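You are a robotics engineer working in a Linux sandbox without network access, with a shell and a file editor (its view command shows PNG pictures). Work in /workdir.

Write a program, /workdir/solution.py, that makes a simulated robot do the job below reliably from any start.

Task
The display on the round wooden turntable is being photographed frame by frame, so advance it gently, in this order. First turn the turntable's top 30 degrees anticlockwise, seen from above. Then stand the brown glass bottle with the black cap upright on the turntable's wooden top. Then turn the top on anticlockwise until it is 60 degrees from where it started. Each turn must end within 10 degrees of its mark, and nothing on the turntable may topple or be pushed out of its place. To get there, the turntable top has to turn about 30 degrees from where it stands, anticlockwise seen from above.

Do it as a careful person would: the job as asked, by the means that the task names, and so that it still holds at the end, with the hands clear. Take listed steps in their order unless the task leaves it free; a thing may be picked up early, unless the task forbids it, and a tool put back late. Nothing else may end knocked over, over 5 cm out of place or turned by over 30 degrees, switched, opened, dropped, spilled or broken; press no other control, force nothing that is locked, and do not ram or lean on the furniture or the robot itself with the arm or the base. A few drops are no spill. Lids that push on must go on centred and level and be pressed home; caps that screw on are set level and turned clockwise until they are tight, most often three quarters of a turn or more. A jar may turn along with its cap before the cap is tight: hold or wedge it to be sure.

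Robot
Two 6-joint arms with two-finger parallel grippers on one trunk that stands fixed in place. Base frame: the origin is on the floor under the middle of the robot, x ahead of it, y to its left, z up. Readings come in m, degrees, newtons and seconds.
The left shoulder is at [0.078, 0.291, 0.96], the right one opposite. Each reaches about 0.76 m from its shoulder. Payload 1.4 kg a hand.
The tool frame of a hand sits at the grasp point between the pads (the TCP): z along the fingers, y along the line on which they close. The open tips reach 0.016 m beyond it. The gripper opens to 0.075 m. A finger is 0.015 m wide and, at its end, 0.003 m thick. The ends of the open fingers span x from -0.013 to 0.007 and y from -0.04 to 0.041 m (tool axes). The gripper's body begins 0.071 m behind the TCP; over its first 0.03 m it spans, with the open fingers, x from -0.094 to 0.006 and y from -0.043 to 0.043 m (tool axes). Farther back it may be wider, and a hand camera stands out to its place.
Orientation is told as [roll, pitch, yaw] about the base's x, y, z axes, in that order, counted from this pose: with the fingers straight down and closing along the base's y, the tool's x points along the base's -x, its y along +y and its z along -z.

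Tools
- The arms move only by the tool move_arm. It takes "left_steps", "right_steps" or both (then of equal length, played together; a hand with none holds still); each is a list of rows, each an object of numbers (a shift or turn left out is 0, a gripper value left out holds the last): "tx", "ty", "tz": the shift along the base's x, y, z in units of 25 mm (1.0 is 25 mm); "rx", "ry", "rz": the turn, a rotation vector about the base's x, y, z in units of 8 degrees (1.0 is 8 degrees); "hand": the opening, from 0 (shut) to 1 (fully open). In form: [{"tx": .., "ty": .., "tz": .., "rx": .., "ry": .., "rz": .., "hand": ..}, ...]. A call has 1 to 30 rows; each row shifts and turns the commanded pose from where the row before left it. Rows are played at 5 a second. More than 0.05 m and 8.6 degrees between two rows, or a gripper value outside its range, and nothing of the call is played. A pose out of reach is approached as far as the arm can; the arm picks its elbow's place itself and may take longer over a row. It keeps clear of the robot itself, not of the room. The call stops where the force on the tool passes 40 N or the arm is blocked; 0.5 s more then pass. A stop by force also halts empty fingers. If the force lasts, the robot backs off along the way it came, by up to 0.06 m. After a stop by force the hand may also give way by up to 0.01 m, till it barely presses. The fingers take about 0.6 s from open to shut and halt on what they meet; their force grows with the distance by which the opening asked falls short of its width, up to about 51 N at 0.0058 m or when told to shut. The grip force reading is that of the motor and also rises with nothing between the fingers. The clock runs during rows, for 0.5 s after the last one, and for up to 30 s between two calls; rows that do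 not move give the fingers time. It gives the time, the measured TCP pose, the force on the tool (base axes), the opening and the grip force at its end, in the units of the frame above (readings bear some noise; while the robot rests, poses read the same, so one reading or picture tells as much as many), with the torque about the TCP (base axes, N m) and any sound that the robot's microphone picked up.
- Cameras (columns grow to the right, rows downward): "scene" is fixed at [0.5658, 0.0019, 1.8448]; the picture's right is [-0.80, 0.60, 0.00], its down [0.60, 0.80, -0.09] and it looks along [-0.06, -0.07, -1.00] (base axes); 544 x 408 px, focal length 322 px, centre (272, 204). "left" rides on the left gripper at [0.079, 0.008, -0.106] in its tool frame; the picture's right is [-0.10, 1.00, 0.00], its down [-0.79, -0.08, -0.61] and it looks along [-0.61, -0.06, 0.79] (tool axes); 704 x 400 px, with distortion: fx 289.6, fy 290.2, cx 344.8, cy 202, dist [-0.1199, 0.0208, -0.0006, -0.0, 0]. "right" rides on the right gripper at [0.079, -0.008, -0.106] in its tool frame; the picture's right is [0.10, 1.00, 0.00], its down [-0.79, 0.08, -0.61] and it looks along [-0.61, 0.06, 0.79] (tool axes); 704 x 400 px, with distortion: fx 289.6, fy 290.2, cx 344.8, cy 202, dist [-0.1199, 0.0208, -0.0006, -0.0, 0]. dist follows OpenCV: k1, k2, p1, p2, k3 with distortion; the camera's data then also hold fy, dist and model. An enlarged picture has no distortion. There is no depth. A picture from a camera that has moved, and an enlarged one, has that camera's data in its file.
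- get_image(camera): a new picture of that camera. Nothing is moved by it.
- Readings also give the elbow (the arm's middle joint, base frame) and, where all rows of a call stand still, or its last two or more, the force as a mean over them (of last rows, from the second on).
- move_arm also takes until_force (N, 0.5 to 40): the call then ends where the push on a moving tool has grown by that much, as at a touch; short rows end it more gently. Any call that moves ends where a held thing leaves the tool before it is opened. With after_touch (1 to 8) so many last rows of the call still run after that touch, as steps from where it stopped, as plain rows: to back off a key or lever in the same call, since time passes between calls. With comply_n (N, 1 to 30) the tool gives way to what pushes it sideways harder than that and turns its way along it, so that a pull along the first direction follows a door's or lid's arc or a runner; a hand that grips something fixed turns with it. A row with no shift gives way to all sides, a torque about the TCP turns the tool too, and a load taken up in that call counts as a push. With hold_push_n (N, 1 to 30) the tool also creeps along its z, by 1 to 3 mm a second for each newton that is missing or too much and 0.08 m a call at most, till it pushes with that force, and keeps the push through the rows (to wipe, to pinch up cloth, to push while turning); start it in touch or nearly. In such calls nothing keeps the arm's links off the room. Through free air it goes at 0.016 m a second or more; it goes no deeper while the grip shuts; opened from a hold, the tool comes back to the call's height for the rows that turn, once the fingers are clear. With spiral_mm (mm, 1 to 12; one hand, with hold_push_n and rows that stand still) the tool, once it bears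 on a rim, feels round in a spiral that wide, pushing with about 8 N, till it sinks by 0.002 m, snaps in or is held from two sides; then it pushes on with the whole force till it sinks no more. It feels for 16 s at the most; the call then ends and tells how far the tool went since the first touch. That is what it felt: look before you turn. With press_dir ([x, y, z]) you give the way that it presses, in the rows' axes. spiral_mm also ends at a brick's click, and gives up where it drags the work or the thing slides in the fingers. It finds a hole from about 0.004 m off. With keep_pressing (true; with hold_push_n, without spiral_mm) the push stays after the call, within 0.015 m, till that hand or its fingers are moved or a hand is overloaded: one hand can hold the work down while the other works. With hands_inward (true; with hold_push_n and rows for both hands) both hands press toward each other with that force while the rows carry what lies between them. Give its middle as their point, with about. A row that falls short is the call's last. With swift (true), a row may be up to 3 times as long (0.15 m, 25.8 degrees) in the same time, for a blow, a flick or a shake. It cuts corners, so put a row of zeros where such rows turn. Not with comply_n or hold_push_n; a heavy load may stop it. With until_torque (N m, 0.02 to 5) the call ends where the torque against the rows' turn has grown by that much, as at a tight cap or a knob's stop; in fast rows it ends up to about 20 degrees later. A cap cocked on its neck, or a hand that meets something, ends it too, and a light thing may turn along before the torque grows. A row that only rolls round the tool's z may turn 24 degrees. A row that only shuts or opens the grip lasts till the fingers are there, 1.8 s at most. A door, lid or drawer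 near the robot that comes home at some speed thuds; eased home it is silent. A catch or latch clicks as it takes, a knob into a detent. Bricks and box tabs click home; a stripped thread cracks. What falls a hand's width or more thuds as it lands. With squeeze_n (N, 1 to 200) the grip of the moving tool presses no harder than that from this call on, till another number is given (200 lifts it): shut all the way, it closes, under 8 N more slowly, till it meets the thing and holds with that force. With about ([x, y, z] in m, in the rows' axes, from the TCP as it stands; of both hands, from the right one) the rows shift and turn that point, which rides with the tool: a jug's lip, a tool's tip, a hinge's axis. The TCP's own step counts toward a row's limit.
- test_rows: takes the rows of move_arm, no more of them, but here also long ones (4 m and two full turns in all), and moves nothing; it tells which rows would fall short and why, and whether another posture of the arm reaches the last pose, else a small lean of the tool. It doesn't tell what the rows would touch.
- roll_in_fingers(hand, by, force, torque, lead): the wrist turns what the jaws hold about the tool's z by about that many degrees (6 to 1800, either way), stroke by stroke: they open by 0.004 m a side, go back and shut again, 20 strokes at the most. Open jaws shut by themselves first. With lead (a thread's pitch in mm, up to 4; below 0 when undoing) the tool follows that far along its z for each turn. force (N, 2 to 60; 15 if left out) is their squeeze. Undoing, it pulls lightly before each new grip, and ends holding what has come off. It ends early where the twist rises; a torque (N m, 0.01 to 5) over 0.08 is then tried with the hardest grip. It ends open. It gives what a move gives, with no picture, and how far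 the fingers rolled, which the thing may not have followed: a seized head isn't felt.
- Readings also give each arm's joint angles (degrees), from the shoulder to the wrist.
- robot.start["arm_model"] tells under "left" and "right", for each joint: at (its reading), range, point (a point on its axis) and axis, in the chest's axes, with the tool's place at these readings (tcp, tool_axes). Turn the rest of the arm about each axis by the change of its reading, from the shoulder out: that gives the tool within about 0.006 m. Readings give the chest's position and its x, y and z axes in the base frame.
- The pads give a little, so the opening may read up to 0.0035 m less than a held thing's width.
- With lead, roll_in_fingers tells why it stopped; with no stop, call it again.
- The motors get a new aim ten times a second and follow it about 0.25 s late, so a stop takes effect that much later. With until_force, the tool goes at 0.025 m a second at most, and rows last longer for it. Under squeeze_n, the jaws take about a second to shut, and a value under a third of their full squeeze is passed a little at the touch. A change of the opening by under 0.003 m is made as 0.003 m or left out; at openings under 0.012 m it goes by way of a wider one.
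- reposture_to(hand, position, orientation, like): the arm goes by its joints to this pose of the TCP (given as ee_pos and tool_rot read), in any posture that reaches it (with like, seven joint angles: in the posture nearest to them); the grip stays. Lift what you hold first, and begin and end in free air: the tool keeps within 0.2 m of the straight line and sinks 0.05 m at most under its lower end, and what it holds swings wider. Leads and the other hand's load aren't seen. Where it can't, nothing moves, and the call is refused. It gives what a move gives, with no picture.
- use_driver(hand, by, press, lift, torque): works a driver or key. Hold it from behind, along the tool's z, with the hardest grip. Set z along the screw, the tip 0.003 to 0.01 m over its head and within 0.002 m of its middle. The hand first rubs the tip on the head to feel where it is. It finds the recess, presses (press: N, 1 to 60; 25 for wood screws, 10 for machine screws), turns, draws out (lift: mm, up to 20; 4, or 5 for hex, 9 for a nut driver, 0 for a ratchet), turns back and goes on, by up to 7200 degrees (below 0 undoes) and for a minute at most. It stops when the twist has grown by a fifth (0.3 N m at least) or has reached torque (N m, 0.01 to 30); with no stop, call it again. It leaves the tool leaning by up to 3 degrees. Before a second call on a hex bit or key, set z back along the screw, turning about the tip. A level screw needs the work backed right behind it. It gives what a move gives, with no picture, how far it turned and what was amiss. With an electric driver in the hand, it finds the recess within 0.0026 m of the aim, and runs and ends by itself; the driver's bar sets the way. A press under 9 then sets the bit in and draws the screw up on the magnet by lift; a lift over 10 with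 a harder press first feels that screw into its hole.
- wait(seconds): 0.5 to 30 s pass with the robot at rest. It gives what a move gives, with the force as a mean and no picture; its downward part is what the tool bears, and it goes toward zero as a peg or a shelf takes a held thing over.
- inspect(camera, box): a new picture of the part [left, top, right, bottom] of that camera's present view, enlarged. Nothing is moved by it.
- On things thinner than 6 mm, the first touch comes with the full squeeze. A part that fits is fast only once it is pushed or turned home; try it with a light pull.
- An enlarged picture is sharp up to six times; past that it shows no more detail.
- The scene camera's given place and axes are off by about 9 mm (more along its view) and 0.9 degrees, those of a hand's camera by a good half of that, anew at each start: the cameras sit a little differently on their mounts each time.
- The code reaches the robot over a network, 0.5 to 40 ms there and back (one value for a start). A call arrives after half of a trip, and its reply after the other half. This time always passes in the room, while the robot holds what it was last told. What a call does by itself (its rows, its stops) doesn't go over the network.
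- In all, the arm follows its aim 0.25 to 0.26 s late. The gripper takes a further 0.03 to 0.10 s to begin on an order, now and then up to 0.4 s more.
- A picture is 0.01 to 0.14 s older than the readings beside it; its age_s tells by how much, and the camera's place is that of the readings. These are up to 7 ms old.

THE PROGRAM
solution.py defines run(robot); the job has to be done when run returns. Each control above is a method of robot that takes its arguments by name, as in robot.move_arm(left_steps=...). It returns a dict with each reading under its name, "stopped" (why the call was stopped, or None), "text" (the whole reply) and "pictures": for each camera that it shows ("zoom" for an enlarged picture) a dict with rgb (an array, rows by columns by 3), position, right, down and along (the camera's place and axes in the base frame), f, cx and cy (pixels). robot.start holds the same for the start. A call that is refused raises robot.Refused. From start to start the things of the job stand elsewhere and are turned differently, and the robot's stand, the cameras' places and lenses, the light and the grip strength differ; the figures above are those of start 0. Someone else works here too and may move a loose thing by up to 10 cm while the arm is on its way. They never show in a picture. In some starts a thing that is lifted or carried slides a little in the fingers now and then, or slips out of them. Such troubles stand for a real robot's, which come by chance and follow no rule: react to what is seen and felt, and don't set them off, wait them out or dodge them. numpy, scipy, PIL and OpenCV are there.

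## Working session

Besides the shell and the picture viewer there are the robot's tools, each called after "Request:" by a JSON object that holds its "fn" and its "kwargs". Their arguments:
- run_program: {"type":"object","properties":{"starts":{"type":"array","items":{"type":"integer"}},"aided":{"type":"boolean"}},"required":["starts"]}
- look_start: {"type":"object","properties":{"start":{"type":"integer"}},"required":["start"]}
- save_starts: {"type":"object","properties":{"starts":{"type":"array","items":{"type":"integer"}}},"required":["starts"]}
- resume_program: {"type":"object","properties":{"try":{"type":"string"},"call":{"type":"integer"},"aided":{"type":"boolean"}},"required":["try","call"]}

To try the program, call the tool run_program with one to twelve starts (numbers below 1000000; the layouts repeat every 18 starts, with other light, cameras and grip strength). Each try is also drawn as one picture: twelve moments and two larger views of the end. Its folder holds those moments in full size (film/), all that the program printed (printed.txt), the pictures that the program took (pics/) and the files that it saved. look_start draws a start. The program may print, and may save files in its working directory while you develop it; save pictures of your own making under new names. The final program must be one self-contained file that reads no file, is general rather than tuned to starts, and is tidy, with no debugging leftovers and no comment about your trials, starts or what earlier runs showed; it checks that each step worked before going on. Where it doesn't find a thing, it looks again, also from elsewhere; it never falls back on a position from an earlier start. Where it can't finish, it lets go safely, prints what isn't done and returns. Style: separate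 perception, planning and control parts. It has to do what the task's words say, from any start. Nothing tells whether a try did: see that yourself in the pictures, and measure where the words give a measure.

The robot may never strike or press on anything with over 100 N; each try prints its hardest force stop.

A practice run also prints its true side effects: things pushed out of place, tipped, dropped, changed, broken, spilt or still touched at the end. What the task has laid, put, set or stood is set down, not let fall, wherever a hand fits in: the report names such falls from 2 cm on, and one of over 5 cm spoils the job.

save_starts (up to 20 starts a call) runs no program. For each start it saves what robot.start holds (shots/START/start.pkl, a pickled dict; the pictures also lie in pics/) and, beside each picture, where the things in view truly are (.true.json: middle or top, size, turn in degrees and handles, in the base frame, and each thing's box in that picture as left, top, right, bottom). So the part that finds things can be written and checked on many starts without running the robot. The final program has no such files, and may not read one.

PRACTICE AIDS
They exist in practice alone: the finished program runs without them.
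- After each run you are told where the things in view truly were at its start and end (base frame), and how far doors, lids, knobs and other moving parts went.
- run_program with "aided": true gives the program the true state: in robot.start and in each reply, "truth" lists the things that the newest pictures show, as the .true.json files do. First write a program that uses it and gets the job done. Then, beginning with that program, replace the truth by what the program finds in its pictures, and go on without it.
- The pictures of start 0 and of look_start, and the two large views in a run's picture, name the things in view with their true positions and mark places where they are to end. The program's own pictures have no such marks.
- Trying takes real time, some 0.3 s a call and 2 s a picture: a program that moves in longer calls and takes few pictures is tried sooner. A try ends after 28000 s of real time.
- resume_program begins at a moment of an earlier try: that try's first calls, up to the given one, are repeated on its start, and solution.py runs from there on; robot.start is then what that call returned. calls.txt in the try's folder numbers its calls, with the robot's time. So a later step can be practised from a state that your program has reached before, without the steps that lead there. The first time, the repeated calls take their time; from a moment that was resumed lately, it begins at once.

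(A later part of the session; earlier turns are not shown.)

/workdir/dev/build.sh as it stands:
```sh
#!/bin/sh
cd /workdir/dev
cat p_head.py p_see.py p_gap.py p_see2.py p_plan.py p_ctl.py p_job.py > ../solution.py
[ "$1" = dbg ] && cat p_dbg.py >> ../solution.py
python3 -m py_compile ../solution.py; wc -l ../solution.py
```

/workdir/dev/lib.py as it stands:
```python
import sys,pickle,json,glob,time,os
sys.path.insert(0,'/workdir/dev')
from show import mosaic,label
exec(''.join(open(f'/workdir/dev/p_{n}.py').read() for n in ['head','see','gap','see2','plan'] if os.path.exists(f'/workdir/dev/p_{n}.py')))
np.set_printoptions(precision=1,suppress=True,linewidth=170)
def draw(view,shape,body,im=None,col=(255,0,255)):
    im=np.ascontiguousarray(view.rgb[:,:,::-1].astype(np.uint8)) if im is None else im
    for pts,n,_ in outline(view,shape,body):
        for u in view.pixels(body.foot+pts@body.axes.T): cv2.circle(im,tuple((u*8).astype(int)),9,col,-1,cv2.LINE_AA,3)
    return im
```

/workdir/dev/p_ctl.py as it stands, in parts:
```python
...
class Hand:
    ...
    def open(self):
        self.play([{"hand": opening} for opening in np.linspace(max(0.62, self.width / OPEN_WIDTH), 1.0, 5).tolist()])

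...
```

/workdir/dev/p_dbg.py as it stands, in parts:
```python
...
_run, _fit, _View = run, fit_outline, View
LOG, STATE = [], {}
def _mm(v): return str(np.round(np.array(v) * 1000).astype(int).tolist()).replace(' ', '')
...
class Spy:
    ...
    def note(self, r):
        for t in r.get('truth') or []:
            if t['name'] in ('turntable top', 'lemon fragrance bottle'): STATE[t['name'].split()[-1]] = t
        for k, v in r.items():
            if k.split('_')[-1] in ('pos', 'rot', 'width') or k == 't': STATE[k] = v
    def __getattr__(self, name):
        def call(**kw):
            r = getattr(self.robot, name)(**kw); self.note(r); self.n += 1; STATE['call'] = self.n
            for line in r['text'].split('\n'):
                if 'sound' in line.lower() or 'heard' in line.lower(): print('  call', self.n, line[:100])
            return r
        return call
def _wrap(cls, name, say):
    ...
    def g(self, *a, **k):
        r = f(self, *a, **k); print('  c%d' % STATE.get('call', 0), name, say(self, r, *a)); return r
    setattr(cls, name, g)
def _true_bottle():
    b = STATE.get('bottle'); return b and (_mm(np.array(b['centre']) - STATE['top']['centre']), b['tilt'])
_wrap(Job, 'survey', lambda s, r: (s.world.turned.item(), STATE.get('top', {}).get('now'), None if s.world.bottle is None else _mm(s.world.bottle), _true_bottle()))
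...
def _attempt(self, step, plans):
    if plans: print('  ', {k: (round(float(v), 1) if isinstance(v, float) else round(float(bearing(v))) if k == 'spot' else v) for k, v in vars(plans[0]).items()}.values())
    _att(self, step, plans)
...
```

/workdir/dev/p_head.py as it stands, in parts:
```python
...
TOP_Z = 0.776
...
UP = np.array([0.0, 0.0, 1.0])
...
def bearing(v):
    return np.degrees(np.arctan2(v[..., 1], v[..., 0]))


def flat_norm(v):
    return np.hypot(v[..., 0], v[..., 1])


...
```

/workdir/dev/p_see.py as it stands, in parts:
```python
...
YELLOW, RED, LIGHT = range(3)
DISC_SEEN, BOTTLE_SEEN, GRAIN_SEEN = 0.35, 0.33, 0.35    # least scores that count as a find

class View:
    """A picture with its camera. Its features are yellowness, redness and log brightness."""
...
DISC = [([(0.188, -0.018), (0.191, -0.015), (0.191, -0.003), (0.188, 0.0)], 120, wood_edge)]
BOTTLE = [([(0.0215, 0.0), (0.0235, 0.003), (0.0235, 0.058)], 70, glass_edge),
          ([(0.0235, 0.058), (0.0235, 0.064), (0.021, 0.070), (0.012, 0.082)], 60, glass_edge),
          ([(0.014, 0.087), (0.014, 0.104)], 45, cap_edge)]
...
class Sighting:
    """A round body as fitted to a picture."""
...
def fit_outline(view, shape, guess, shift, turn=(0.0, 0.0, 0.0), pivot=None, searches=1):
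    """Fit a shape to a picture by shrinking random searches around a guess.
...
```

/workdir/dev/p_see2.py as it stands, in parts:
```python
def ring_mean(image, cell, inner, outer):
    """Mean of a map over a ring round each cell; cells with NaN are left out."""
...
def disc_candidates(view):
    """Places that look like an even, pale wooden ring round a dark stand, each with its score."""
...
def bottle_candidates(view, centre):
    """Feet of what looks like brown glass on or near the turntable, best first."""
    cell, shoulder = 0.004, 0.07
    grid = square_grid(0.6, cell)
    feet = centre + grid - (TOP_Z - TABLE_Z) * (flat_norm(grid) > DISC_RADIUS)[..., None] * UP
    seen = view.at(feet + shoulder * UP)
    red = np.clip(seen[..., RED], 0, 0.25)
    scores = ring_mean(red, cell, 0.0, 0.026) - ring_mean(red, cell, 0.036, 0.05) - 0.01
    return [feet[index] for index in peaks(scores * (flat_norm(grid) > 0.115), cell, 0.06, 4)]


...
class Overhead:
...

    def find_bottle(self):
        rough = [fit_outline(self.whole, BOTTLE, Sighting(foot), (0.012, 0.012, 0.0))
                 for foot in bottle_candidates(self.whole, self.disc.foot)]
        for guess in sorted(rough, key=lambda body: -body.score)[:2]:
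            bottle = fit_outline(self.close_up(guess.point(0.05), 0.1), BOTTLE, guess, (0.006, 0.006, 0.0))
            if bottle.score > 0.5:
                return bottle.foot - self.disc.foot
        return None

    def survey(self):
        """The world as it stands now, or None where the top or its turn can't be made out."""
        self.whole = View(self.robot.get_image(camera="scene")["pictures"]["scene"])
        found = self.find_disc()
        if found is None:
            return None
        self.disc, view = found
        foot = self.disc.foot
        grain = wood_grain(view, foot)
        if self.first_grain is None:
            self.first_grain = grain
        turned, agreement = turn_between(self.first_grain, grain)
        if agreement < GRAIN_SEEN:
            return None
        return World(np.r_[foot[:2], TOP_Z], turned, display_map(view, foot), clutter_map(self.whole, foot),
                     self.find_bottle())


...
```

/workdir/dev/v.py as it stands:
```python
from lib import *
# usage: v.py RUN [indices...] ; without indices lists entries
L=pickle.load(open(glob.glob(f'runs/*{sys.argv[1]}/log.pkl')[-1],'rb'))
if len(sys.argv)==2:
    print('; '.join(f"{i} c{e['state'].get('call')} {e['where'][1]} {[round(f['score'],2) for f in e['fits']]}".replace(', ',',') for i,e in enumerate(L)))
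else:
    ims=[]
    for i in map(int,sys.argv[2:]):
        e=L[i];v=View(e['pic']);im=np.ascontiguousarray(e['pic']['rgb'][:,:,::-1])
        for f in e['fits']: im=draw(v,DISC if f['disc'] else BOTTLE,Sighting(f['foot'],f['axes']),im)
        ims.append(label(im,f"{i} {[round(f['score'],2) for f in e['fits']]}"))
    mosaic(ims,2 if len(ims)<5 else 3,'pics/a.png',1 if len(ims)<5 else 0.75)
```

View /workdir/pics/a.png

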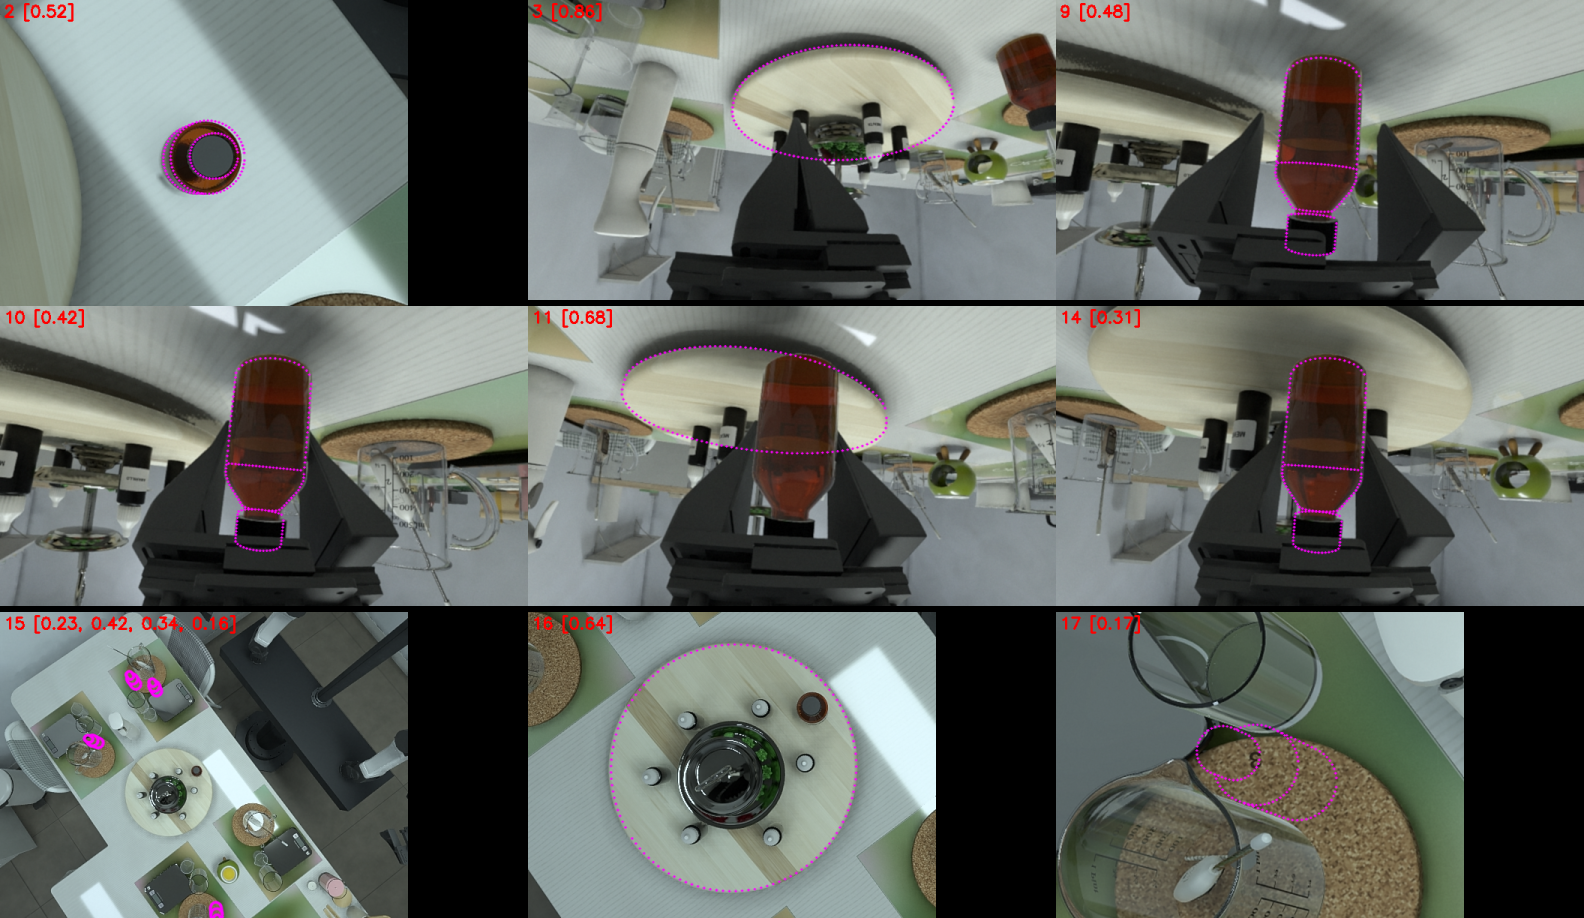

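```bash
cd /workdir && python3 - <<'E'
s=open('dev/p_see2.py').read()
s=s.replace('''    red = np.clip(seen[..., RED], 0, 0.25)
    scores = ring_mean(red, cell, 0.0, 0.026) - ring_mean(red, cell, 0.036, 0.05) - 0.01
''','''    brown = np.clip(seen[..., RED], -0.03, 0.25) - 0.1 * np.clip(seen[..., LIGHT], 3.9, 5.0)
    scores = ring_mean(brown, cell, 0.0, 0.024) - ring_mean(brown, cell, 0.036, 0.05) - 0.02
''')
s=s.replace('''    def find_bottle(self):
        rough = [fit_outline(self.whole, BOTTLE, Sighting(foot), (0.012, 0.012, 0.0))
                 for foot in bottle_candidates(self.whole, self.disc.foot)]
''','''    def find_bottle(self, views):
        rough = [fit_outline(view, BOTTLE, Sighting(foot), (0.012, 0.012, 0.0))
                 for view in views for foot in bottle_candidates(view, self.disc.foot)]
''').replace("[:2]:\n            bottle = fit_outline(self.close_up","[:3]:\n            bottle = fit_outline(self.close_up").replace("if bottle.score > 0.5:","if bottle.score > 0.36:").replace("self.find_bottle())","self.find_bottle([view, self.whole]))")
open('dev/p_see2.py','w').write(s)
s=open('dev/p_see.py').read()
s=s.replace("0.35, 0.33, 0.35","0.35, 0.22, 0.35")
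open('dev/p_see.py','w').write(s)
s=open('dev/p_dbg.py').read()
s=s.replace("print('  ', {k: (round(float(v), 1) if isinstance(v, float) else round(float(bearing(v))) if k == 'spot' else v) for k, v in vars(plans[0]).items()}.values())","print('  ', *[round(float(v), 1) if isinstance(v, float) else round(float(bearing(v))) if k == 'spot' else v for k, v in vars(plans[0]).items()])")
s=s.replace("print('  c%d' % STATE.get('call', 0), name, say(self, r, *a))","print('  c%d' % STATE.get('call', 0), name[:4], *say(self, r, *a))")
s=s.replace("b and (_mm(np.array(b['centre']) - STATE['top']['centre']), b['tilt'])","b and _mm(np.array(b['centre']) - STATE['top']['centre']) + str(b['tilt'])")
open('dev/p_dbg.py','w').write(s)
E
python3 dev/t7.py 2>&1 | tail -1
cat > dev/t7.py <<'E'
from lib import *
rank=[]
for n in range(38):
    st=pickle.load(open(f'shots/{n}/start.pkl','rb'));T={t['name']:t for t in json.load(open(f'shots/{n}/pics/000_scene.true.json'))['things']}
    v=View(st['pictures']['scene']);c=np.array(T['turntable top']['centre']);c[2]=TOP_Z
    C=disc_candidates(v);d=fit_outline(v,DISC,C[0],(0.015,0.015,0.015))
    B=bottle_candidates(v,d.foot);m=np.array(T['lemon fragrance bottle']['centre'])-0.05*UP
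    rank.append((len(C),int(flat_norm(C[0].foot-c)<.05),[i for i,b in enumerate(B) if flat_norm(b-d.foot-(m-c))<.03]))
print(rank)
E
python3 dev/t7.py; dev/build.sh dbg
```

```text
TypeError: unsupported operand type(s) for -: 'Sighting' and 'float'
[(1, 1, [0]), (2, 1, [0]), (3, 1, [0]), (1, 1, [0]), (1, 1, [0]), (3, 1, [0]), (2, 1, [0]), (2, 1, [0]), (1, 1, [0]), (1, 1, [0]), (1, 1, [0]), (3, 1, [0]), (2, 1, [0]), (3, 1, [0]), (1, 1, [0]), (1, 1, [0]), (1, 1, [0]), (2, 1, [0]), (1, 1, [0]), (1, 1, [0]), (1, 1, [0]), (1, 1, [0]), (1, 1, [0]), (1, 1, [0]), (3, 1, [0]), (1, 1, [0]), (1, 1, [0]), (1, 1, [0]), (1, 1, [0]), (2, 1, [0]), (2, 1, [0]), (1, 1, [0]), (1, 1, [0]), (1, 1, [0]), (1, 1, [0]), (1, 1, [0]), (2, 1, [0]), (2, 1, [0])]
1036 ../solution.py
```

Request:
{"fn": "run_program", "kwargs": {"starts": [1,4,6,7,8,9], "aided": true}}

```text
start 1: the program ran to its end; ended at 252 s after 151 calls; force stops 0; side effects: none; picture: runs/012_start1/film.png
truly, at the start (base frame, m): turntable top middle [0.455, -0.481, 0.767], turned to 155.0 degrees (shut 0.0, open 360.0); lemon fragrance bottle middle [0.231, -0.344, 0.79], turned -110.0 degrees; wooden turntable top [0.455, -0.481, 0.776], turned -70.0 degrees; fragrance bottle cap middle [0.231, -0.344, 0.836], turned -110.0 degrees; dropper cap middle [0.392, -0.405, 0.855], turned -112.0 degrees; dye bottle middle [0.392, -0.405, 0.82], turned -112.0 degrees; dropper cap middle [0.371, -0.513, 0.855], turned -84.0 degrees; wax succulent middle [0.434, -0.444, 0.819], turned -161.0 degrees; dropper cap middle [0.49, -0.371, 0.855], turned -175.0 degrees; dye bottle middle [0.371, -0.513, 0.82], turned -84.0 degrees; candle wick middle [0.519, -0.08, 0.805], turned 67.0 degrees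; wax succulent middle [0.456, -0.43, 0.819], turned 132.0 degrees; glass measuring jug middle [0.517, -0.074, 0.811], turned -59.0 degrees; probe cover middle [0.571, -0.007, 0.942], turned 125.0 degrees; number two thermometer middle [0.541, -0.064, 0.852], turned 125.0 degrees; wax succulent middle [0.421, -0.485, 0.817], turned -28.0 degrees
truly, at the end (base frame, m): turntable top middle [0.455, -0.481, 0.767], turned to 224.2 degrees (shut 0.0, open 360.0); lemon fragrance bottle middle [0.304, -0.461, 0.826], turned -12.0 degrees; wooden turntable top [0.455, -0.481, 0.776], turned -1.0 degrees; fragrance bottle cap middle [0.304, -0.461, 0.872], turned -12.0 degrees; spray head middle [0.221, -0.686, 0.864], turned 118.0 degrees; dropper cap middle [0.361, -0.513, 0.855], turned -43.0 degrees; dropper cap middle [0.365, -0.409, 0.855], turned -106.0 degrees; dye bottle middle [0.361, -0.513, 0.82], turned -43.0 degrees; dye bottle middle [0.365, -0.409, 0.82], turned -106.0 degrees; plastic beaker middle [0.129, -0.615, 0.772], turned -40.0 degrees; wax succulent middle [0.408, -0.462, 0.819], turned -159.0 degrees; wax succulent middle [0.414, -0.488, 0.818], turned -92.0 degrees; wax succulent middle [0.421, -0.44, 0.819], turned 133.0 degrees; spray bottle middle [0.216, -0.689, 0.809], turned 118.0 degrees; number four scale middle [0.037, -0.539, 0.75], turned -135.0 degrees; wax succulent middle [0.433, -0.466, 0.821], turned -1.0 degrees
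truly, parts that move: turntable top turns from 0 (shut) to 360 (open) degrees: 155 at the start, 154.9 to 224.6 on the way, 224.2 at the end; number four scale tare button slides from 0 (shut) to 1 (open) mm: -0 at the start, -0 to -0 on the way, -0 at the end; spray trigger turns from 0 (shut) to 22 (open) degrees: -0 at the start, -0 to -0 on the way, -0 at the end
  c7 surv 0.0 155.0 [-222,137,-36] [-224,137,23]0
   right 105.0 30.0 -47.6 35.0 1.7
  c16 bear True [-3,2,-8]
  c26 surv 29.0 184.0 [-222,137,-36] [-224,137,23]0
   right 30.0 -90.5 -44.3 132 12.1
  c48 bear True [14,7,-2]
  c58 surv 18.0 173.2 [-78,130,0] [-79,130,59]0
   right 190.0 42.0 -7.0 35.0 1.3
  c64 bear True [9,-14,0]
  c74 surv 69.0 223.7 [-149,21,0] [-151,21,59]0
   right 115.0 -9.0 -25.0 35.0 1.3
  c83 bear True [20,8,-5]
  c94 surv 43.5 198.1 [-126,85,0] [-127,85,59]0
   right 200.0 16.5 -6.7 35.0 1.3
  c102 bear True [7,-8,-3]
  c112 surv 69.5 224.6 [-148,19,0] [-152,19,59]0
   right 115.0 -9.5 -25.0 35.0 1.3
  c121 bear True [20,8,-3]
  c131 surv 43.5 198.5 [-126,83,0] [-127,84,59]0
   right 200.0 16.5 -6.7 35.0 1.4
  c140 bear True [7,-11,0]
  c151 surv 69.5 224.2 [-148,20,0] [-151,20,59]0
Not done: turning the top to 60 degrees (the top stands at 70 degrees).

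start 4: the program ran to its end; ended at 134 s after 76 calls; force stops 0; side effects: none; picture: runs/012_start4/film.png
truly, at the start (base frame, m): turntable top middle [0.762, -0.069, 0.767], turned to 155.0 degrees (shut 0.0, open 360.0); lemon fragrance bottle middle [0.458, 0.057, 0.79], turned -28.0 degrees; wooden turntable top [0.762, -0.069, 0.776], turned -25.0 degrees; fragrance bottle cap middle [0.458, 0.057, 0.836], turned -28.0 degrees; number four scale tare button middle [0.439, -0.373, 0.761], slid to -0.0 (shut 0.0, open 0.001); probe cover middle [0.509, 0.349, 0.942], turned 170.0 degrees; candle wick middle [0.523, 0.26, 0.805], turned 112.0 degrees; glass measuring jug middle [0.518, 0.263, 0.811], turned -14.0 degrees; number two thermometer middle [0.528, 0.287, 0.852], turned 170.0 degrees; dropper cap middle [0.664, -0.06, 0.855], turned -67.0 degrees; number four scale power button middle [0.439, -0.438, 0.761], slid to -0.0 (shut 0.0, open 0.001); number four scale middle [0.507, -0.405, 0.75], turned -90.0 degrees; dye bottle middle [0.664, -0.06, 0.82], turned -67.0 degrees; number two cork trivet middle [0.546, 0.271, 0.745], turned -80.0 degrees; number two scale power button middle [0.428, 0.419, 0.761], slid to -0.0 (shut 0.0, open 0.001); dropper cap middle [0.725, -0.15, 0.855], turned -39.0 degrees
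truly, at the end (base frame, m): turntable top middle [0.762, -0.069, 0.767], turned to 214.1 degrees (shut 0.0, open 360.0); lemon fragrance bottle middle [0.632, -0.14, 0.826], turned -16.0 degrees; wooden turntable top [0.762, -0.069, 0.776], turned 34.0 degrees; number two scale tare button middle [0.43, 0.484, 0.761], slid to -0.0 (shut 0.0, open 0.001); checked cloth middle [0.269, -0.565, 0.682], its own corners [[0.352, -0.698, 0.587], [0.344, -0.422, 0.589], [0.249, -0.444, 0.552], [0.264, -0.696, 0.557]], 24% lying open; probe cover middle [0.509, 0.349, 0.942], turned 170.0 degrees; number two scale power button middle [0.428, 0.419, 0.761], slid to -0.0 (shut 0.0, open 0.001); number four scale power button middle [0.439, -0.438, 0.761], slid to -0.0 (shut 0.0, open 0.001); rose candle middle [0.435, 0.655, 0.786], turned -155.0 degrees; number four scale tare button middle [0.439, -0.373, 0.761], slid to -0.0 (shut 0.0, open 0.001); number two scale middle [0.497, 0.449, 0.75], turned -92.0 degrees; number four thermometer middle [0.545, -0.614, 0.851], turned -38.0 degrees; glass measuring jug middle [0.51, -0.611, 0.811], turned 54.0 degrees; number four scale middle [0.507, -0.405, 0.75], turned -90.0 degrees
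truly, parts that move: turntable top turns from 0 (shut) to 360 (open) degrees: 155 at the start, 155 to 214.1 on the way, 214.1 at the end; number four scale tare button slides from 0 (shut) to 1 (open) mm: -0 at the start, -0 to -0 on the way, -0 at the end; number four scale power button slides from 0 (shut) to 1 (open) mm: -0 at the start, -0 to -0 on the way, -0 at the end; number two scale power button slides from 0 (shut) to 1 (open) mm: -0 at the start, -0 to -0 on the way, -0 at the end; number two scale tare button slides from 0 (shut) to 1 (open) mm: -0 at the start, -0 to -0 on the way, -0 at the end; spray trigger turns from 0 (shut) to 22 (open) degrees: -0 at the start, -0 to -0 on the way, -0 at the end
  c7 surv 0.0 155.0 [-300,124,-36] [-304,126,23]0
   right 205.0 30.0 11.8 35.0 0.9
  c15 bear True [4,0,5]
  c25 surv 29.0 184.2 [-300,124,-36] [-304,126,23]0
   right 38.0 26.6 8.1 177 6.8
  c48 bear True [3,1,-3]
  c58 surv 29.5 184.4 [-145,0,0] [-148,3,59]0
   right 210.0 30.5 30.5 35.0 4.2
  c65 bear True [5,0,7]
  c76 surv 59.5 214.1 [-127,-74,0] [-130,-71,59]0
Done: the top stands at 59.5 degrees with the bottle on it.

start 6: the program ran to its end; ended at 167 s after 94 calls; force stops 0; side effects: none; picture: runs/012_start6/film.png
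truly, at the start (base frame, m): turntable top middle [0.712, -0.019, 0.767], turned to 155.0 degrees (shut 0.0, open 360.0); lemon fragrance bottle middle [0.434, 0.136, 0.79], turned 14.0 degrees; wooden turntable top [0.712, -0.019, 0.776], turned -25.0 degrees; fragrance bottle cap middle [0.434, 0.136, 0.836], turned 14.0 degrees; probe cover middle [0.459, 0.399, 0.942], turned 170.0 degrees; number four scale power button middle [0.389, -0.388, 0.761], slid to -0.0 (shut 0.0, open 0.001); glass measuring jug middle [0.468, 0.313, 0.811], turned -14.0 degrees; number two thermometer middle [0.478, 0.337, 0.852], turned 170.0 degrees; candle wick middle [0.473, 0.31, 0.805], turned 112.0 degrees; number four scale tare button middle [0.389, -0.323, 0.761], slid to -0.0 (shut 0.0, open 0.001); glass measuring jug middle [0.46, -0.561, 0.811], turned 54.0 degrees; number four scale middle [0.457, -0.355, 0.75], turned -90.0 degrees; laminated work mat middle [0.475, -0.443, 0.74], turned -91.0 degrees; number two cork trivet middle [0.496, 0.321, 0.745], turned -80.0 degrees; checked cloth middle [0.219, -0.515, 0.682], its own corners [[0.302, -0.648, 0.587], [0.294, -0.372, 0.589], [0.199, -0.394, 0.552], [0.214, -0.646, 0.557]], 24% lying open; number four cork trivet middle [0.478, -0.535, 0.745], turned 20.0 degrees
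truly, at the end (base frame, m): turntable top middle [0.712, -0.019, 0.767], turned to 213.7 degrees (shut 0.0, open 360.0); lemon fragrance bottle middle [0.578, -0.096, 0.826], turned 62.0 degrees; wooden turntable top [0.712, -0.019, 0.776], turned 34.0 degrees; probe cover middle [0.459, 0.399, 0.942], turned 170.0 degrees; number two scale power button middle [0.378, 0.469, 0.761], slid to -0.0 (shut 0.0, open 0.001); number two scale tare button middle [0.38, 0.534, 0.761], slid to -0.0 (shut 0.0, open 0.001); checked cloth middle [0.219, -0.515, 0.682], its own corners [[0.302, -0.648, 0.587], [0.294, -0.372, 0.589], [0.199, -0.394, 0.552], [0.214, -0.646, 0.557]], 24% lying open; number four scale power button middle [0.389, -0.388, 0.761], slid to -0.0 (shut 0.0, open 0.001); number four thermometer middle [0.495, -0.564, 0.851], turned -38.0 degrees; glass measuring jug middle [0.46, -0.561, 0.811], turned 54.0 degrees; candle wick middle [0.465, -0.552, 0.798], turned 123.0 degrees; number four scale tare button middle [0.389, -0.323, 0.761], slid to -0.0 (shut 0.0, open 0.001); number two scale middle [0.447, 0.499, 0.75], turned -92.0 degrees; rose candle middle [0.385, 0.705, 0.786], turned -155.0 degrees; probe cover middle [0.546, -0.603, 0.941], turned -38.0 degrees; number four cork trivet middle [0.478, -0.535, 0.745], turned 20.0 degrees
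truly, parts that move: turntable top turns from 0 (shut) to 360 (open) degrees: 155 at the start, 155 to 218.2 on the way, 213.7 at the end; number four scale power button slides from 0 (shut) to 1 (open) mm: -0 at the start, -0 to -0 on the way, -0 at the end; number four scale tare button slides from 0 (shut) to 1 (open) mm: -0 at the start, -0 to -0 on the way, -0 at the end; number two scale power button slides from 0 (shut) to 1 (open) mm: -0 at the start, -0 to -0 on the way, -0 at the end; number two scale tare button slides from 0 (shut) to 1 (open) mm: -0 at the start, -0 to -0 on the way, -0 at the end; spray trigger turns from 0 (shut) to 22 (open) degrees: -0 at the start, -0 to -0 on the way, -0 at the end
  c7 surv 0.0 155.0 [-274,152,-36] [-278,155,23]0
   right 210.0 30.0 16.3 35.0 0.8
  c14 bear True [3,2,5]
  c24 surv 32.0 186.8 [-274,151,-36] [-278,155,23]0
   left 45.0 -25.5 -3.4 180 7.4
  c48 bear True [1,-3,-3]
  c58 surv 32.5 187.3 [-150,-11,0] [-154,-9,59]0
   right 230.0 27.5 12.0 35.0 1.3
  c66 bear True [0,1,-2]
  c76 surv 64.0 218.2 [-123,-87,0] [-127,-87,59]0
   left 155.0 -4.0 -7.1 35.0 1.2
  c84 bear True [-2,0,-2]
  c94 surv 59.5 213.7 [-128,-77,0] [-134,-77,59]0
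Done: the top stands at 59.5 degrees with the bottle on it.

start 7: the program ran to its end; ended at 136 s after 87 calls; force stops 0; side effects: none; picture: runs/012_start7/film.png
truly, at the start (base frame, m): turntable top middle [0.662, -0.069, 0.767], turned to 155.0 degrees (shut 0.0, open 360.0); lemon fragrance bottle middle [0.43, -0.089, 0.79], turned 57.0 degrees; fragrance bottle cap middle [0.43, -0.089, 0.836], turned 57.0 degrees; candle wick middle [0.423, 0.26, 0.805], turned 112.0 degrees; number two thermometer middle [0.428, 0.287, 0.852], turned 170.0 degrees; glass measuring jug middle [0.418, 0.263, 0.811], turned -14.0 degrees; probe cover middle [0.409, 0.349, 0.942], turned 170.0 degrees; dropper cap middle [0.564, -0.06, 0.855], turned -67.0 degrees; number two cork trivet middle [0.446, 0.271, 0.745], turned -80.0 degrees; dye bottle middle [0.564, -0.06, 0.82], turned -67.0 degrees; number four scale tare button middle [0.339, -0.373, 0.761], slid to -0.0 (shut 0.0, open 0.001); dropper cap middle [0.625, -0.15, 0.855], turned -39.0 degrees; dropper cap middle [0.609, 0.034, 0.855], turned -130.0 degrees; number two scale power button middle [0.328, 0.419, 0.761], slid to -0.0 (shut 0.0, open 0.001); wax leaf middle [0.621, -0.088, 0.815], turned 145.0 degrees; laminated work mat middle [0.442, 0.37, 0.74], turned -90.0 degrees
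truly, at the end (base frame, m): turntable top middle [0.662, -0.069, 0.767], turned to 214.2 degrees (shut 0.0, open 360.0); lemon fragrance bottle middle [0.682, -0.229, 0.826], turned 126.0 degrees; probe cover middle [0.409, 0.349, 0.942], turned 170.0 degrees; number two scale tare button middle [0.33, 0.484, 0.761], slid to -0.0 (shut 0.0, open 0.001); number four scale power button middle [0.339, -0.438, 0.761], slid to -0.0 (shut 0.0, open 0.001); number two scale power button middle [0.328, 0.419, 0.761], slid to -0.0 (shut 0.0, open 0.001); number four scale tare button middle [0.339, -0.373, 0.761], slid to -0.0 (shut 0.0, open 0.001); rose candle middle [0.335, 0.655, 0.786], turned -155.0 degrees; number four thermometer middle [0.445, -0.614, 0.851], turned -38.0 degrees; glass measuring jug middle [0.41, -0.611, 0.811], turned 54.0 degrees; checked cloth middle [0.169, -0.565, 0.682], its own corners [[0.252, -0.698, 0.587], [0.244, -0.422, 0.589], [0.149, -0.444, 0.552], [0.164, -0.696, 0.557]], 24% lying open; number two scale middle [0.397, 0.449, 0.75], turned -92.0 degrees; number four scale middle [0.407, -0.405, 0.75], turned -90.0 degrees; probe cover middle [0.496, -0.653, 0.941], turned -38.0 degrees; laminated work mat middle [0.425, -0.493, 0.74], turned -91.0 degrees; tealight middle [0.4, 0.63, 0.751], turned 180.0 degrees
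truly, parts that move: turntable top turns from 0 (shut) to 360 (open) degrees: 155 at the start, 155 to 215.4 on the way, 214.2 at the end; number four scale tare button slides from 0 (shut) to 1 (open) mm: -0 at the start, -0 to -0 on the way, -0 at the end; number two scale power button slides from 0 (shut) to 1 (open) mm: -0 at the start, -0 to -0 on the way, -0 at the end; number two scale tare button slides from 0 (shut) to 1 (open) mm: -0 at the start, -0 to -0 on the way, -0 at the end; number four scale power button slides from 0 (shut) to 1 (open) mm: -0 at the start, -0 to -0 on the way, -0 at the end; spray trigger turns from 0 (shut) to 22 (open) degrees: -0 at the start, -0 to -0 on the way, -0 at the end
  c8 surv 0.0 155.0 [-231,-20,-36] [-232,-20,23]0
   right 215.0 30.0 12.0 35.0 0.9
  c16 bear True [7,3,7]
  c27 surv 31.5 186.4 [-232,-21,-36] [-232,-20,23]0
   right 38.0 29.9 69.9 -111 6.4
  c55 bear True [2,-1,-3]
  c65 surv 33.5 188.4 [-51,-149,0] [-52,-153,59]0
   right 180.0 26.5 4.0 35.0 1.5
  c75 bear True [1,3,-1]
  c87 surv 59.5 214.2 [19,-157,0] [20,-160,59]0
Done: the top stands at 59.5 degrees with the bottle on it.

start 8: the program ran to its end; ended at 131 s after 78 calls; force stops 0; side effects: none; picture: runs/012_start8/film.png
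truly, at the start (base frame, m): turntable top middle [0.762, -0.069, 0.767], turned to 155.0 degrees (shut 0.0, open 360.0); lemon fragrance bottle middle [0.529, 0.053, 0.79], turned -52.0 degrees; wooden turntable top [0.762, -0.069, 0.776], turned -25.0 degrees; fragrance bottle cap middle [0.529, 0.053, 0.836], turned -52.0 degrees; number four scale power button middle [0.439, -0.438, 0.761], slid to -0.0 (shut 0.0, open 0.001); number four scale tare button middle [0.439, -0.373, 0.761], slid to -0.0 (shut 0.0, open 0.001); probe cover middle [0.509, 0.349, 0.942], turned 170.0 degrees; candle wick middle [0.523, 0.26, 0.805], turned 112.0 degrees; glass measuring jug middle [0.518, 0.263, 0.811], turned -14.0 degrees; number two thermometer middle [0.528, 0.287, 0.852], turned 170.0 degrees; checked cloth middle [0.269, -0.565, 0.682], its own corners [[0.352, -0.698, 0.587], [0.344, -0.422, 0.589], [0.249, -0.444, 0.552], [0.264, -0.696, 0.557]], 24% lying open; number four thermometer middle [0.545, -0.614, 0.851], turned -38.0 degrees; number four scale middle [0.507, -0.405, 0.75], turned -90.0 degrees; glass measuring jug middle [0.51, -0.611, 0.811], turned 54.0 degrees; laminated work mat middle [0.525, -0.493, 0.74], turned -91.0 degrees; number two cork trivet middle [0.546, 0.271, 0.745], turned -80.0 degrees
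truly, at the end (base frame, m): turntable top middle [0.762, -0.069, 0.767], turned to 216.4 degrees (shut 0.0, open 360.0); lemon fragrance bottle middle [0.624, -0.141, 0.826], turned -34.0 degrees; wooden turntable top [0.762, -0.069, 0.776], turned 36.0 degrees; checked cloth middle [0.269, -0.565, 0.682], its own corners [[0.352, -0.698, 0.587], [0.344, -0.422, 0.589], [0.249, -0.444, 0.552], [0.264, -0.696, 0.557]], 24% lying open; number two scale tare button middle [0.43, 0.484, 0.761], slid to -0.0 (shut 0.0, open 0.001); probe cover middle [0.509, 0.349, 0.942], turned 170.0 degrees; number two scale power button middle [0.428, 0.419, 0.761], slid to -0.0 (shut 0.0, open 0.001); number four scale power button middle [0.439, -0.438, 0.761], slid to -0.0 (shut 0.0, open 0.001); number four scale tare button middle [0.439, -0.373, 0.761], slid to -0.0 (shut 0.0, open 0.001); number four thermometer middle [0.545, -0.614, 0.851], turned -38.0 degrees; number two scale middle [0.497, 0.449, 0.75], turned -92.0 degrees; glass measuring jug middle [0.51, -0.611, 0.811], turned 54.0 degrees; number four scale middle [0.507, -0.405, 0.75], turned -90.0 degrees
truly, parts that move: turntable top turns from 0 (shut) to 360 (open) degrees: 155 at the start, 155 to 216.4 on the way, 216.4 at the end; number four scale power button slides from 0 (shut) to 1 (open) mm: -0 at the start, -0 to -0 on the way, -0 at the end; number four scale tare button slides from 0 (shut) to 1 (open) mm: -0 at the start, -0 to -0 on the way, -0 at the end; number two scale tare button slides from 0 (shut) to 1 (open) mm: -0 at the start, -0 to -0 on the way, -0 at the end; number two scale power button slides from 0 (shut) to 1 (open) mm: -0 at the start, -0 to -0 on the way, -0 at the end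; spray trigger turns from 0 (shut) to 22 (open) degrees: -0 at the start, -0 to -0 on the way, -0 at the end
  c7 surv 0.0 155.0 [-232,124,-36] [-233,122,23]0
   right 205.0 30.0 12.1 35.0 0.9
  c15 bear True [1,2,1]
  c25 surv 31.0 186.2 [-231,124,-36] [-233,122,23]0
   right 45.0 22.2 8.3 177 6.4
  c49 bear True [0,0,-2]
  c59 surv 31.0 186.0 [-155,10,0] [-156,8,59]0
   right 215.0 29.0 9.9 35.0 3.0
  c68 bear True [-4,-2,-4]
  c78 surv 61.5 216.4 [-138,-70,0] [-138,-72,59]0
Done: the top stands at 61.5 degrees with the bottle on it.

start 9: the program ran to its end; ended at 77 s after 47 calls; force stops 0; side effects: oil lemon/cap tipped; oil lemon/cap on the floor; oil lemon broken; spilled 60 ml or g; oil lemon/cap was pushed out of place; something was spilt; picture: runs/012_start9/film.png
truly, at the start (base frame, m): turntable top middle [0.762, -0.069, 0.767], turned to 155.0 degrees (shut 0.0, open 360.0); lemon fragrance bottle middle [0.421, 0.082, 0.79], turned 146.0 degrees; wooden turntable top [0.762, -0.069, 0.776], turned -25.0 degrees; fragrance bottle cap middle [0.421, 0.082, 0.836], turned 146.0 degrees; probe cover middle [0.509, 0.349, 0.942], turned 170.0 degrees; glass measuring jug middle [0.518, 0.263, 0.811], turned -14.0 degrees; number two thermometer middle [0.528, 0.287, 0.852], turned 170.0 degrees; number four scale tare button middle [0.439, -0.373, 0.761], slid to -0.0 (shut 0.0, open 0.001); number two cork trivet middle [0.546, 0.271, 0.745], turned -80.0 degrees; number two scale power button middle [0.428, 0.419, 0.761], slid to -0.0 (shut 0.0, open 0.001); dropper cap middle [0.664, -0.06, 0.855], turned -67.0 degrees; dye bottle middle [0.664, -0.06, 0.82], turned -67.0 degrees; number four scale power button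 middle [0.439, -0.438, 0.761], slid to -0.0 (shut 0.0, open 0.001); laminated work mat middle [0.542, 0.37, 0.74], turned -90.0 degrees; number four scale middle [0.507, -0.405, 0.75], turned -90.0 degrees; number two scale tare button middle [0.43, 0.484, 0.761], slid to -0.0 (shut 0.0, open 0.001)
truly, at the end (base frame, m): turntable top middle [0.762, -0.069, 0.767], turned to 182.1 degrees (shut 0.0, open 360.0); lemon fragrance bottle middle [-17.243, -7.036, -59.977], turned 135.0 degrees; wooden turntable top [0.762, -0.069, 0.776], turned 2.0 degrees; probe cover middle [0.509, 0.349, 0.942], turned 170.0 degrees; number two scale tare button middle [0.43, 0.484, 0.761], slid to -0.0 (shut 0.0, open 0.001); number two scale power button middle [0.428, 0.419, 0.761], slid to -0.0 (shut 0.0, open 0.001); dropper cap middle [0.668, -0.002, 0.855], turned -103.0 degrees; dropper cap middle [0.67, -0.106, 0.855], turned -40.0 degrees; rose candle middle [0.435, 0.655, 0.786], turned -155.0 degrees; dye bottle middle [0.668, -0.002, 0.82], turned -103.0 degrees; number two thermometer middle [0.528, 0.287, 0.852], turned 170.0 degrees; glass measuring jug middle [0.518, 0.263, 0.811], turned -14.0 degrees; dye bottle middle [0.67, -0.106, 0.82], turned -40.0 degrees; number two scale middle [0.497, 0.449, 0.75], turned -92.0 degrees; number four scale tare button middle [0.439, -0.373, 0.761], slid to -0.0 (shut 0.0, open 0.001); wax succulent middle [0.714, -0.052, 0.819], turned -156.0 degrees
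truly, parts that move: turntable top turns from 0 (shut) to 360 (open) degrees: 155 at the start, 154.9 to 182.1 on the way, 182.1 at the end; number four scale tare button slides from 0 (shut) to 1 (open) mm: -0 at the start, -0 to -0 on the way, -0 at the end; number two scale power button slides from 0 (shut) to 1 (open) mm: -0 at the start, -0 to -0 on the way, -0 at the end; number four scale power button slides from 0 (shut) to 1 (open) mm: -0 at the start, -0 to -0 on the way, -0 at the end; number two scale tare button slides from 0 (shut) to 1 (open) mm: -0 at the start, -0 to -0 on the way, -0 at the end; spray trigger turns from 0 (shut) to 22 (open) degrees: -0 at the start, -0 to -0 on the way, -0 at the end
  c7 surv 0.0 155.0 [-336,151,-36] [-341,151,23]0
   right 205.0 30.0 11.7 35.0 0.8
  c16 bear True [3,1,7]
  c27 surv 27.0 182.1 [-335,151,-36] [-341,151,23]0
   right 45.0 32.5 -6.7 177 7.5
Starting this step again: the right arm was stopped: stopped in row 7 (right hand): the held thing left the tool; the commanded pose is now the measured one
  call 47 heard: crash, thud
Not done: standing the bottle on the top; turning the top to 60 degrees (the right arm was stopped: stopped in row 4 (right hand): the held thing left the tool; the commanded pose is now the measured one).
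```

```bash
cd /workdir && tail -n 8 runs/012_start9/calls.txt | cut -c1-420; python3 dev/v.py 012_start9; ls runs/012_start9/film
```

```text
40 67.9 s move_arm
41 68.6 s move_arm
42 70.0 s move_arm
43 70.0 s get_image
44 72.7 s move_arm
45 74.8 s move_arm
46 75.6 s move_arm
47 77.4 s move_arm
0 c5 survey [0.64,0.3,0.31,0.32]; 1 c6 close_up [0.76,0.17,0.17,0.11,0.14]; 2 c7 close_up [0.55]; 3 c11 look [0.82]; 4 c25 survey [0.63,0.31,0.31,0.32]; 5 c26 close_up [0.84,0.16,0.07,0.14,0.13]; 6 c27 close_up [0.54]; 7 c31 look [0.75]; 8 c34 look [0.75]; 9 c36 look [0.42]; 10 c43 look [0.38]
00_0s.png
01_5s.png
02_11s.png
03_17s.png
04_23s.png
05_34s.png
06_40s.png
07_49s.png
08_56s.png
09_61s.png
10_73s.png
11_77s.png
```

View /workdir/runs/012_start9/film.png

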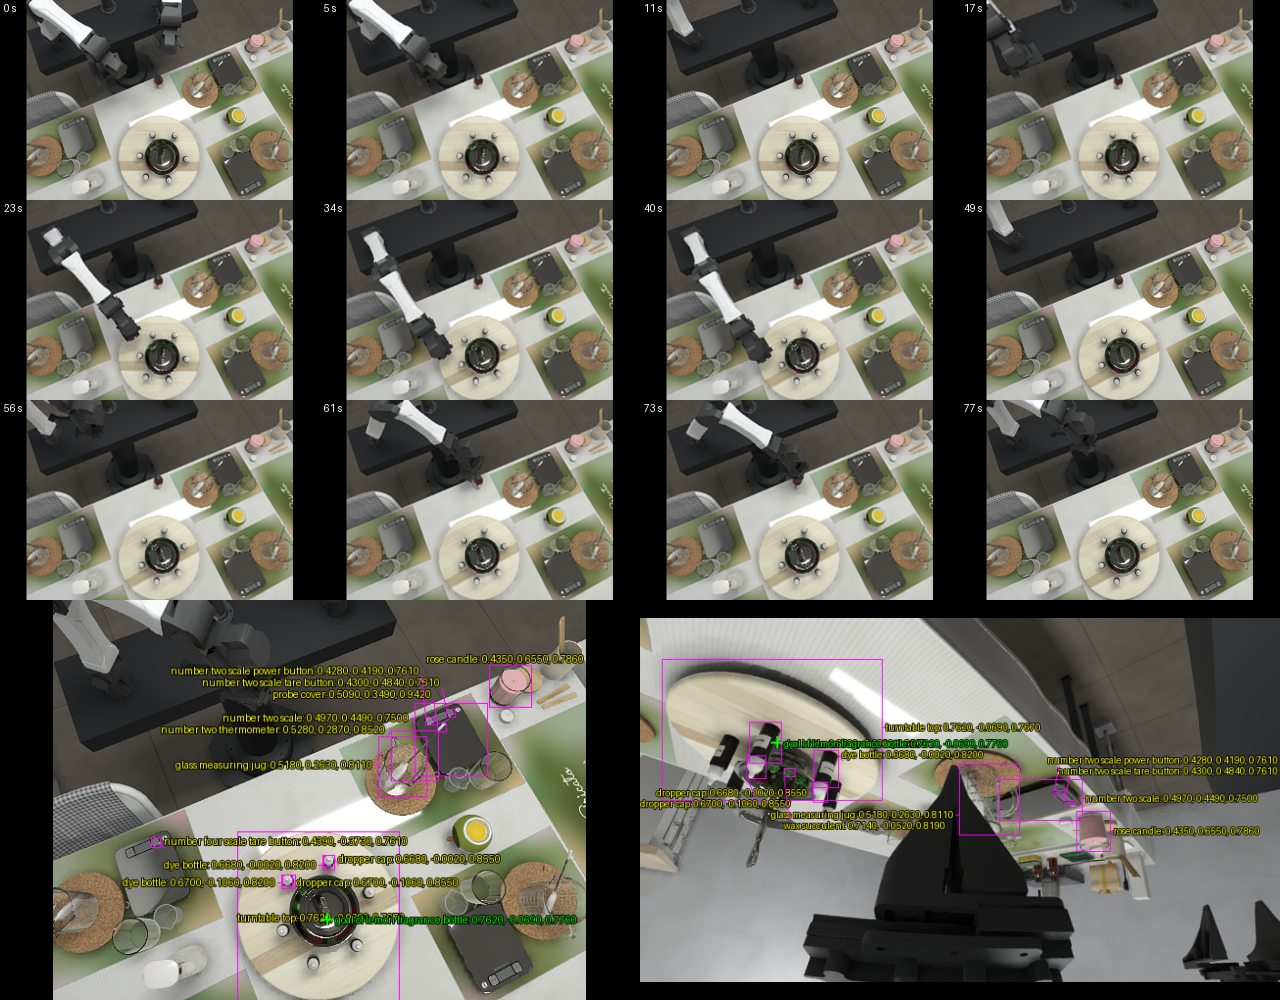

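```bash
cd /workdir && cat > solution.py <<'E'
import pickle
def run(robot):
    print(robot.start['text'][:900])
    L=[]
    for cam in ('right','scene'):
        r=robot.get_image(camera=cam);L.append(r['pictures'][cam]['rgb'])
        print([(t['name'],t['centre'],t.get('tilt')) for t in r['truth'] if 'fragr' in t['name']])
    r=robot.wait(seconds=1.5);print(r['right_gripper_width'],r['right_grasp_force'],r['right_ee_pos'])
    r=robot.get_image(camera='right');L.append(r['pictures']['right']['rgb'])
    print([(t['name'],t['centre'],t.get('tilt')) for t in r['truth'] if 'fragr' in t['name']])
    pickle.dump(L,open('x.pkl','wb'))
E
```

```text
(no output)
```

Request:
{"fn": "resume_program", "kwargs": {"try": "012_start9", "call": 44, "aided": true}}

```text
start 9: the program ran to its end; ended at 75 s after 4 calls; force stops 0; side effects: oil lemon/cap is still touched; picture: runs/013_start9/film.png
truly, at the start (base frame, m): turntable top middle [0.762, -0.069, 0.767], turned to 155.0 degrees (shut 0.0, open 360.0); lemon fragrance bottle middle [0.421, 0.082, 0.79], turned 146.0 degrees; wooden turntable top [0.762, -0.069, 0.776], turned -25.0 degrees; fragrance bottle cap middle [0.421, 0.082, 0.836], turned 146.0 degrees; probe cover middle [0.509, 0.349, 0.942], turned 170.0 degrees; glass measuring jug middle [0.518, 0.263, 0.811], turned -14.0 degrees; number two thermometer middle [0.528, 0.287, 0.852], turned 170.0 degrees; number four scale tare button middle [0.439, -0.373, 0.761], slid to -0.0 (shut 0.0, open 0.001); number two cork trivet middle [0.546, 0.271, 0.745], turned -80.0 degrees; number two scale power button middle [0.428, 0.419, 0.761], slid to -0.0 (shut 0.0, open 0.001); dropper cap middle [0.664, -0.06, 0.855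], turned -67.0 degrees; dye bottle middle [0.664, -0.06, 0.82], turned -67.0 degrees; number four scale power button middle [0.439, -0.438, 0.761], slid to -0.0 (shut 0.0, open 0.001); laminated work mat middle [0.542, 0.37, 0.74], turned -90.0 degrees; number four scale middle [0.507, -0.405, 0.75], turned -90.0 degrees; number two scale tare button middle [0.43, 0.484, 0.761], slid to -0.0 (shut 0.0, open 0.001)
truly, at the end (base frame, m): turntable top middle [0.762, -0.069, 0.767], turned to 182.1 degrees (shut 0.0, open 360.0); lemon fragrance bottle middle [0.421, 0.074, 0.791], turned 141.0 degrees; wooden turntable top [0.762, -0.069, 0.776], turned 2.0 degrees; fragrance bottle cap middle [0.42, 0.076, 0.836], turned 141.0 degrees; number two thermometer middle [0.528, 0.287, 0.852], turned 170.0 degrees; glass measuring jug middle [0.518, 0.263, 0.811], turned -14.0 degrees; number two cork trivet middle [0.546, 0.271, 0.745], turned -80.0 degrees; dropper cap middle [0.668, -0.002, 0.855], turned -103.0 degrees; dye bottle middle [0.668, -0.002, 0.82], turned -103.0 degrees; probe cover middle [0.509, 0.349, 0.942], turned 170.0 degrees; dropper cap middle [0.67, -0.106, 0.855], turned -40.0 degrees; dye bottle middle [0.67, -0.106, 0.82], turned -40.0 degrees; wax succulent middle [0.714, -0.052, 0.819], turned -156.0 degrees; wax succulent middle [0.725, -0.028, 0.819], turned 136.0 degrees; laminated work mat middle [0.542, 0.37, 0.74], turned -90.0 degrees; wax succulent middle [0.72, -0.078, 0.819], turned -89.0 degrees
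truly, parts that move: turntable top turns from 0 (shut) to 360 (open) degrees: 155 at the start, 154.9 to 182.1 on the way, 182.1 at the end; number four scale tare button slides from 0 (shut) to 1 (open) mm: -0 at the start, -0 to -0 on the way, -0 at the end; number two scale power button slides from 0 (shut) to 1 (open) mm: -0 at the start, -0 to -0 on the way, -0 at the end; number four scale power button slides from 0 (shut) to 1 (open) mm: -0 at the start, -0 to -0 on the way, -0 at the end; number two scale tare button slides from 0 (shut) to 1 (open) mm: -0 at the start, -0 to -0 on the way, -0 at the end; spray trigger turns from 0 (shut) to 22 (open) degrees: -0 at the start, -0 to -0 on the way, -0 at the end
t: 72.7
left_ee_pos: [0.17, 0.4917, 1.0293]
left_tool_rot: [0.1, -14.8, 59.9]
left_ft_force: [0.0, 0.1, 0.2]
left_ft_torque: [-0.02, -0.01, -0.01]
left_gripper_width: 0.075
left_grasp_force: 0.1
left_joint angles: [-60.1, -13.9, 0.0, 104.7, 74.5, 90.1, -0.1]
left_elbow: [0.0381, 0.2619, 1.216]
right_ee_pos: [0.4145, 0.0935, 0.8546]
right_tool_rot: [-0.9, -43.2, 33.2]
right_ft_force: [0.0, -1.3, -0.6]
right_ft_torque: [0.02, 0.03, 0.0]
right_gripper_width: 0.0264
right_grasp_force: 58.0
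right_joint angles: [50.9, 36.3, 0.0, 93.7, 8.4, 102.8, 13.1]
right_elbow: [0.1711, -0.163, 1.1731]
right joints allow a turn about the tool's z of: [100.0, -130.0]
chest position: [0.0, -0.0, 0.96]
chest axes: [[1.0, 0.0, 0.0], [0.0, 1.0, 0.0], [0.0, 0.0, 1.0]]
stopped in row 7 (right hand): the held thing left the tool; the commanded pose is now the measured one
[('lemon fragrance bottle', [0.421, 0.074, 0.791], 2), ('fragrance bottle cap', [0.42, 0.076, 0.836], 2)]
[('lemon fragrance bottle', [0.421, 0.074, 0.791], 2), ('fragrance bottle cap', [0.42, 0.076, 0.836], 2)]
0.0264 58.8 [0.4146, 0.0935, 0.8547]
[('lemon fragrance bottle', [0.421, 0.074, 0.791], 2), ('fragrance bottle cap', [0.42, 0.076, 0.836], 2)]
```

```bash
cd /workdir && python3 - <<'E'
s=open('dev/p_dbg.py').read()
s=s.replace("            return r\n        return call","""            if TRACE and name == 'move_arm':
                side = 'left' if 'left_steps' in kw else 'right'
                if r[side + '_ee_pos'][2] < 0.86:
                    self.note(self.robot.get_image(camera='scene')); self.n += 1
                    p = np.array(r[side + '_ee_pos']) - STATE['top']['centre']
                    with open('trace.txt', 'a') as f: print(self.n, sys._getframe(3).f_code.co_name, sys._getframe(4).f_code.co_name, 'ang %.1f r %.0f z %.0f' % (bearing(p), 1000 * flat_norm(p), 1000 * p[2]), 'now', STATE['top']['now'], r[side + '_tool_rot'], r[side + '_ft_force'], np.round(r[side + '_joint angles']).astype(int).tolist(), file=f)
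            return r
        return call""")
s=s.replace("LOG, STATE = [], {}","LOG, STATE, TRACE = [], {}, False")
open('dev/p_dbg.py','w').write(s)
E
dev/build.sh dbg; sed -i 's/LOG, STATE, TRACE = \[\], {}, False/LOG, STATE, TRACE = [], {}, True/' solution.py
```

```text
1042 ../solution.py
```

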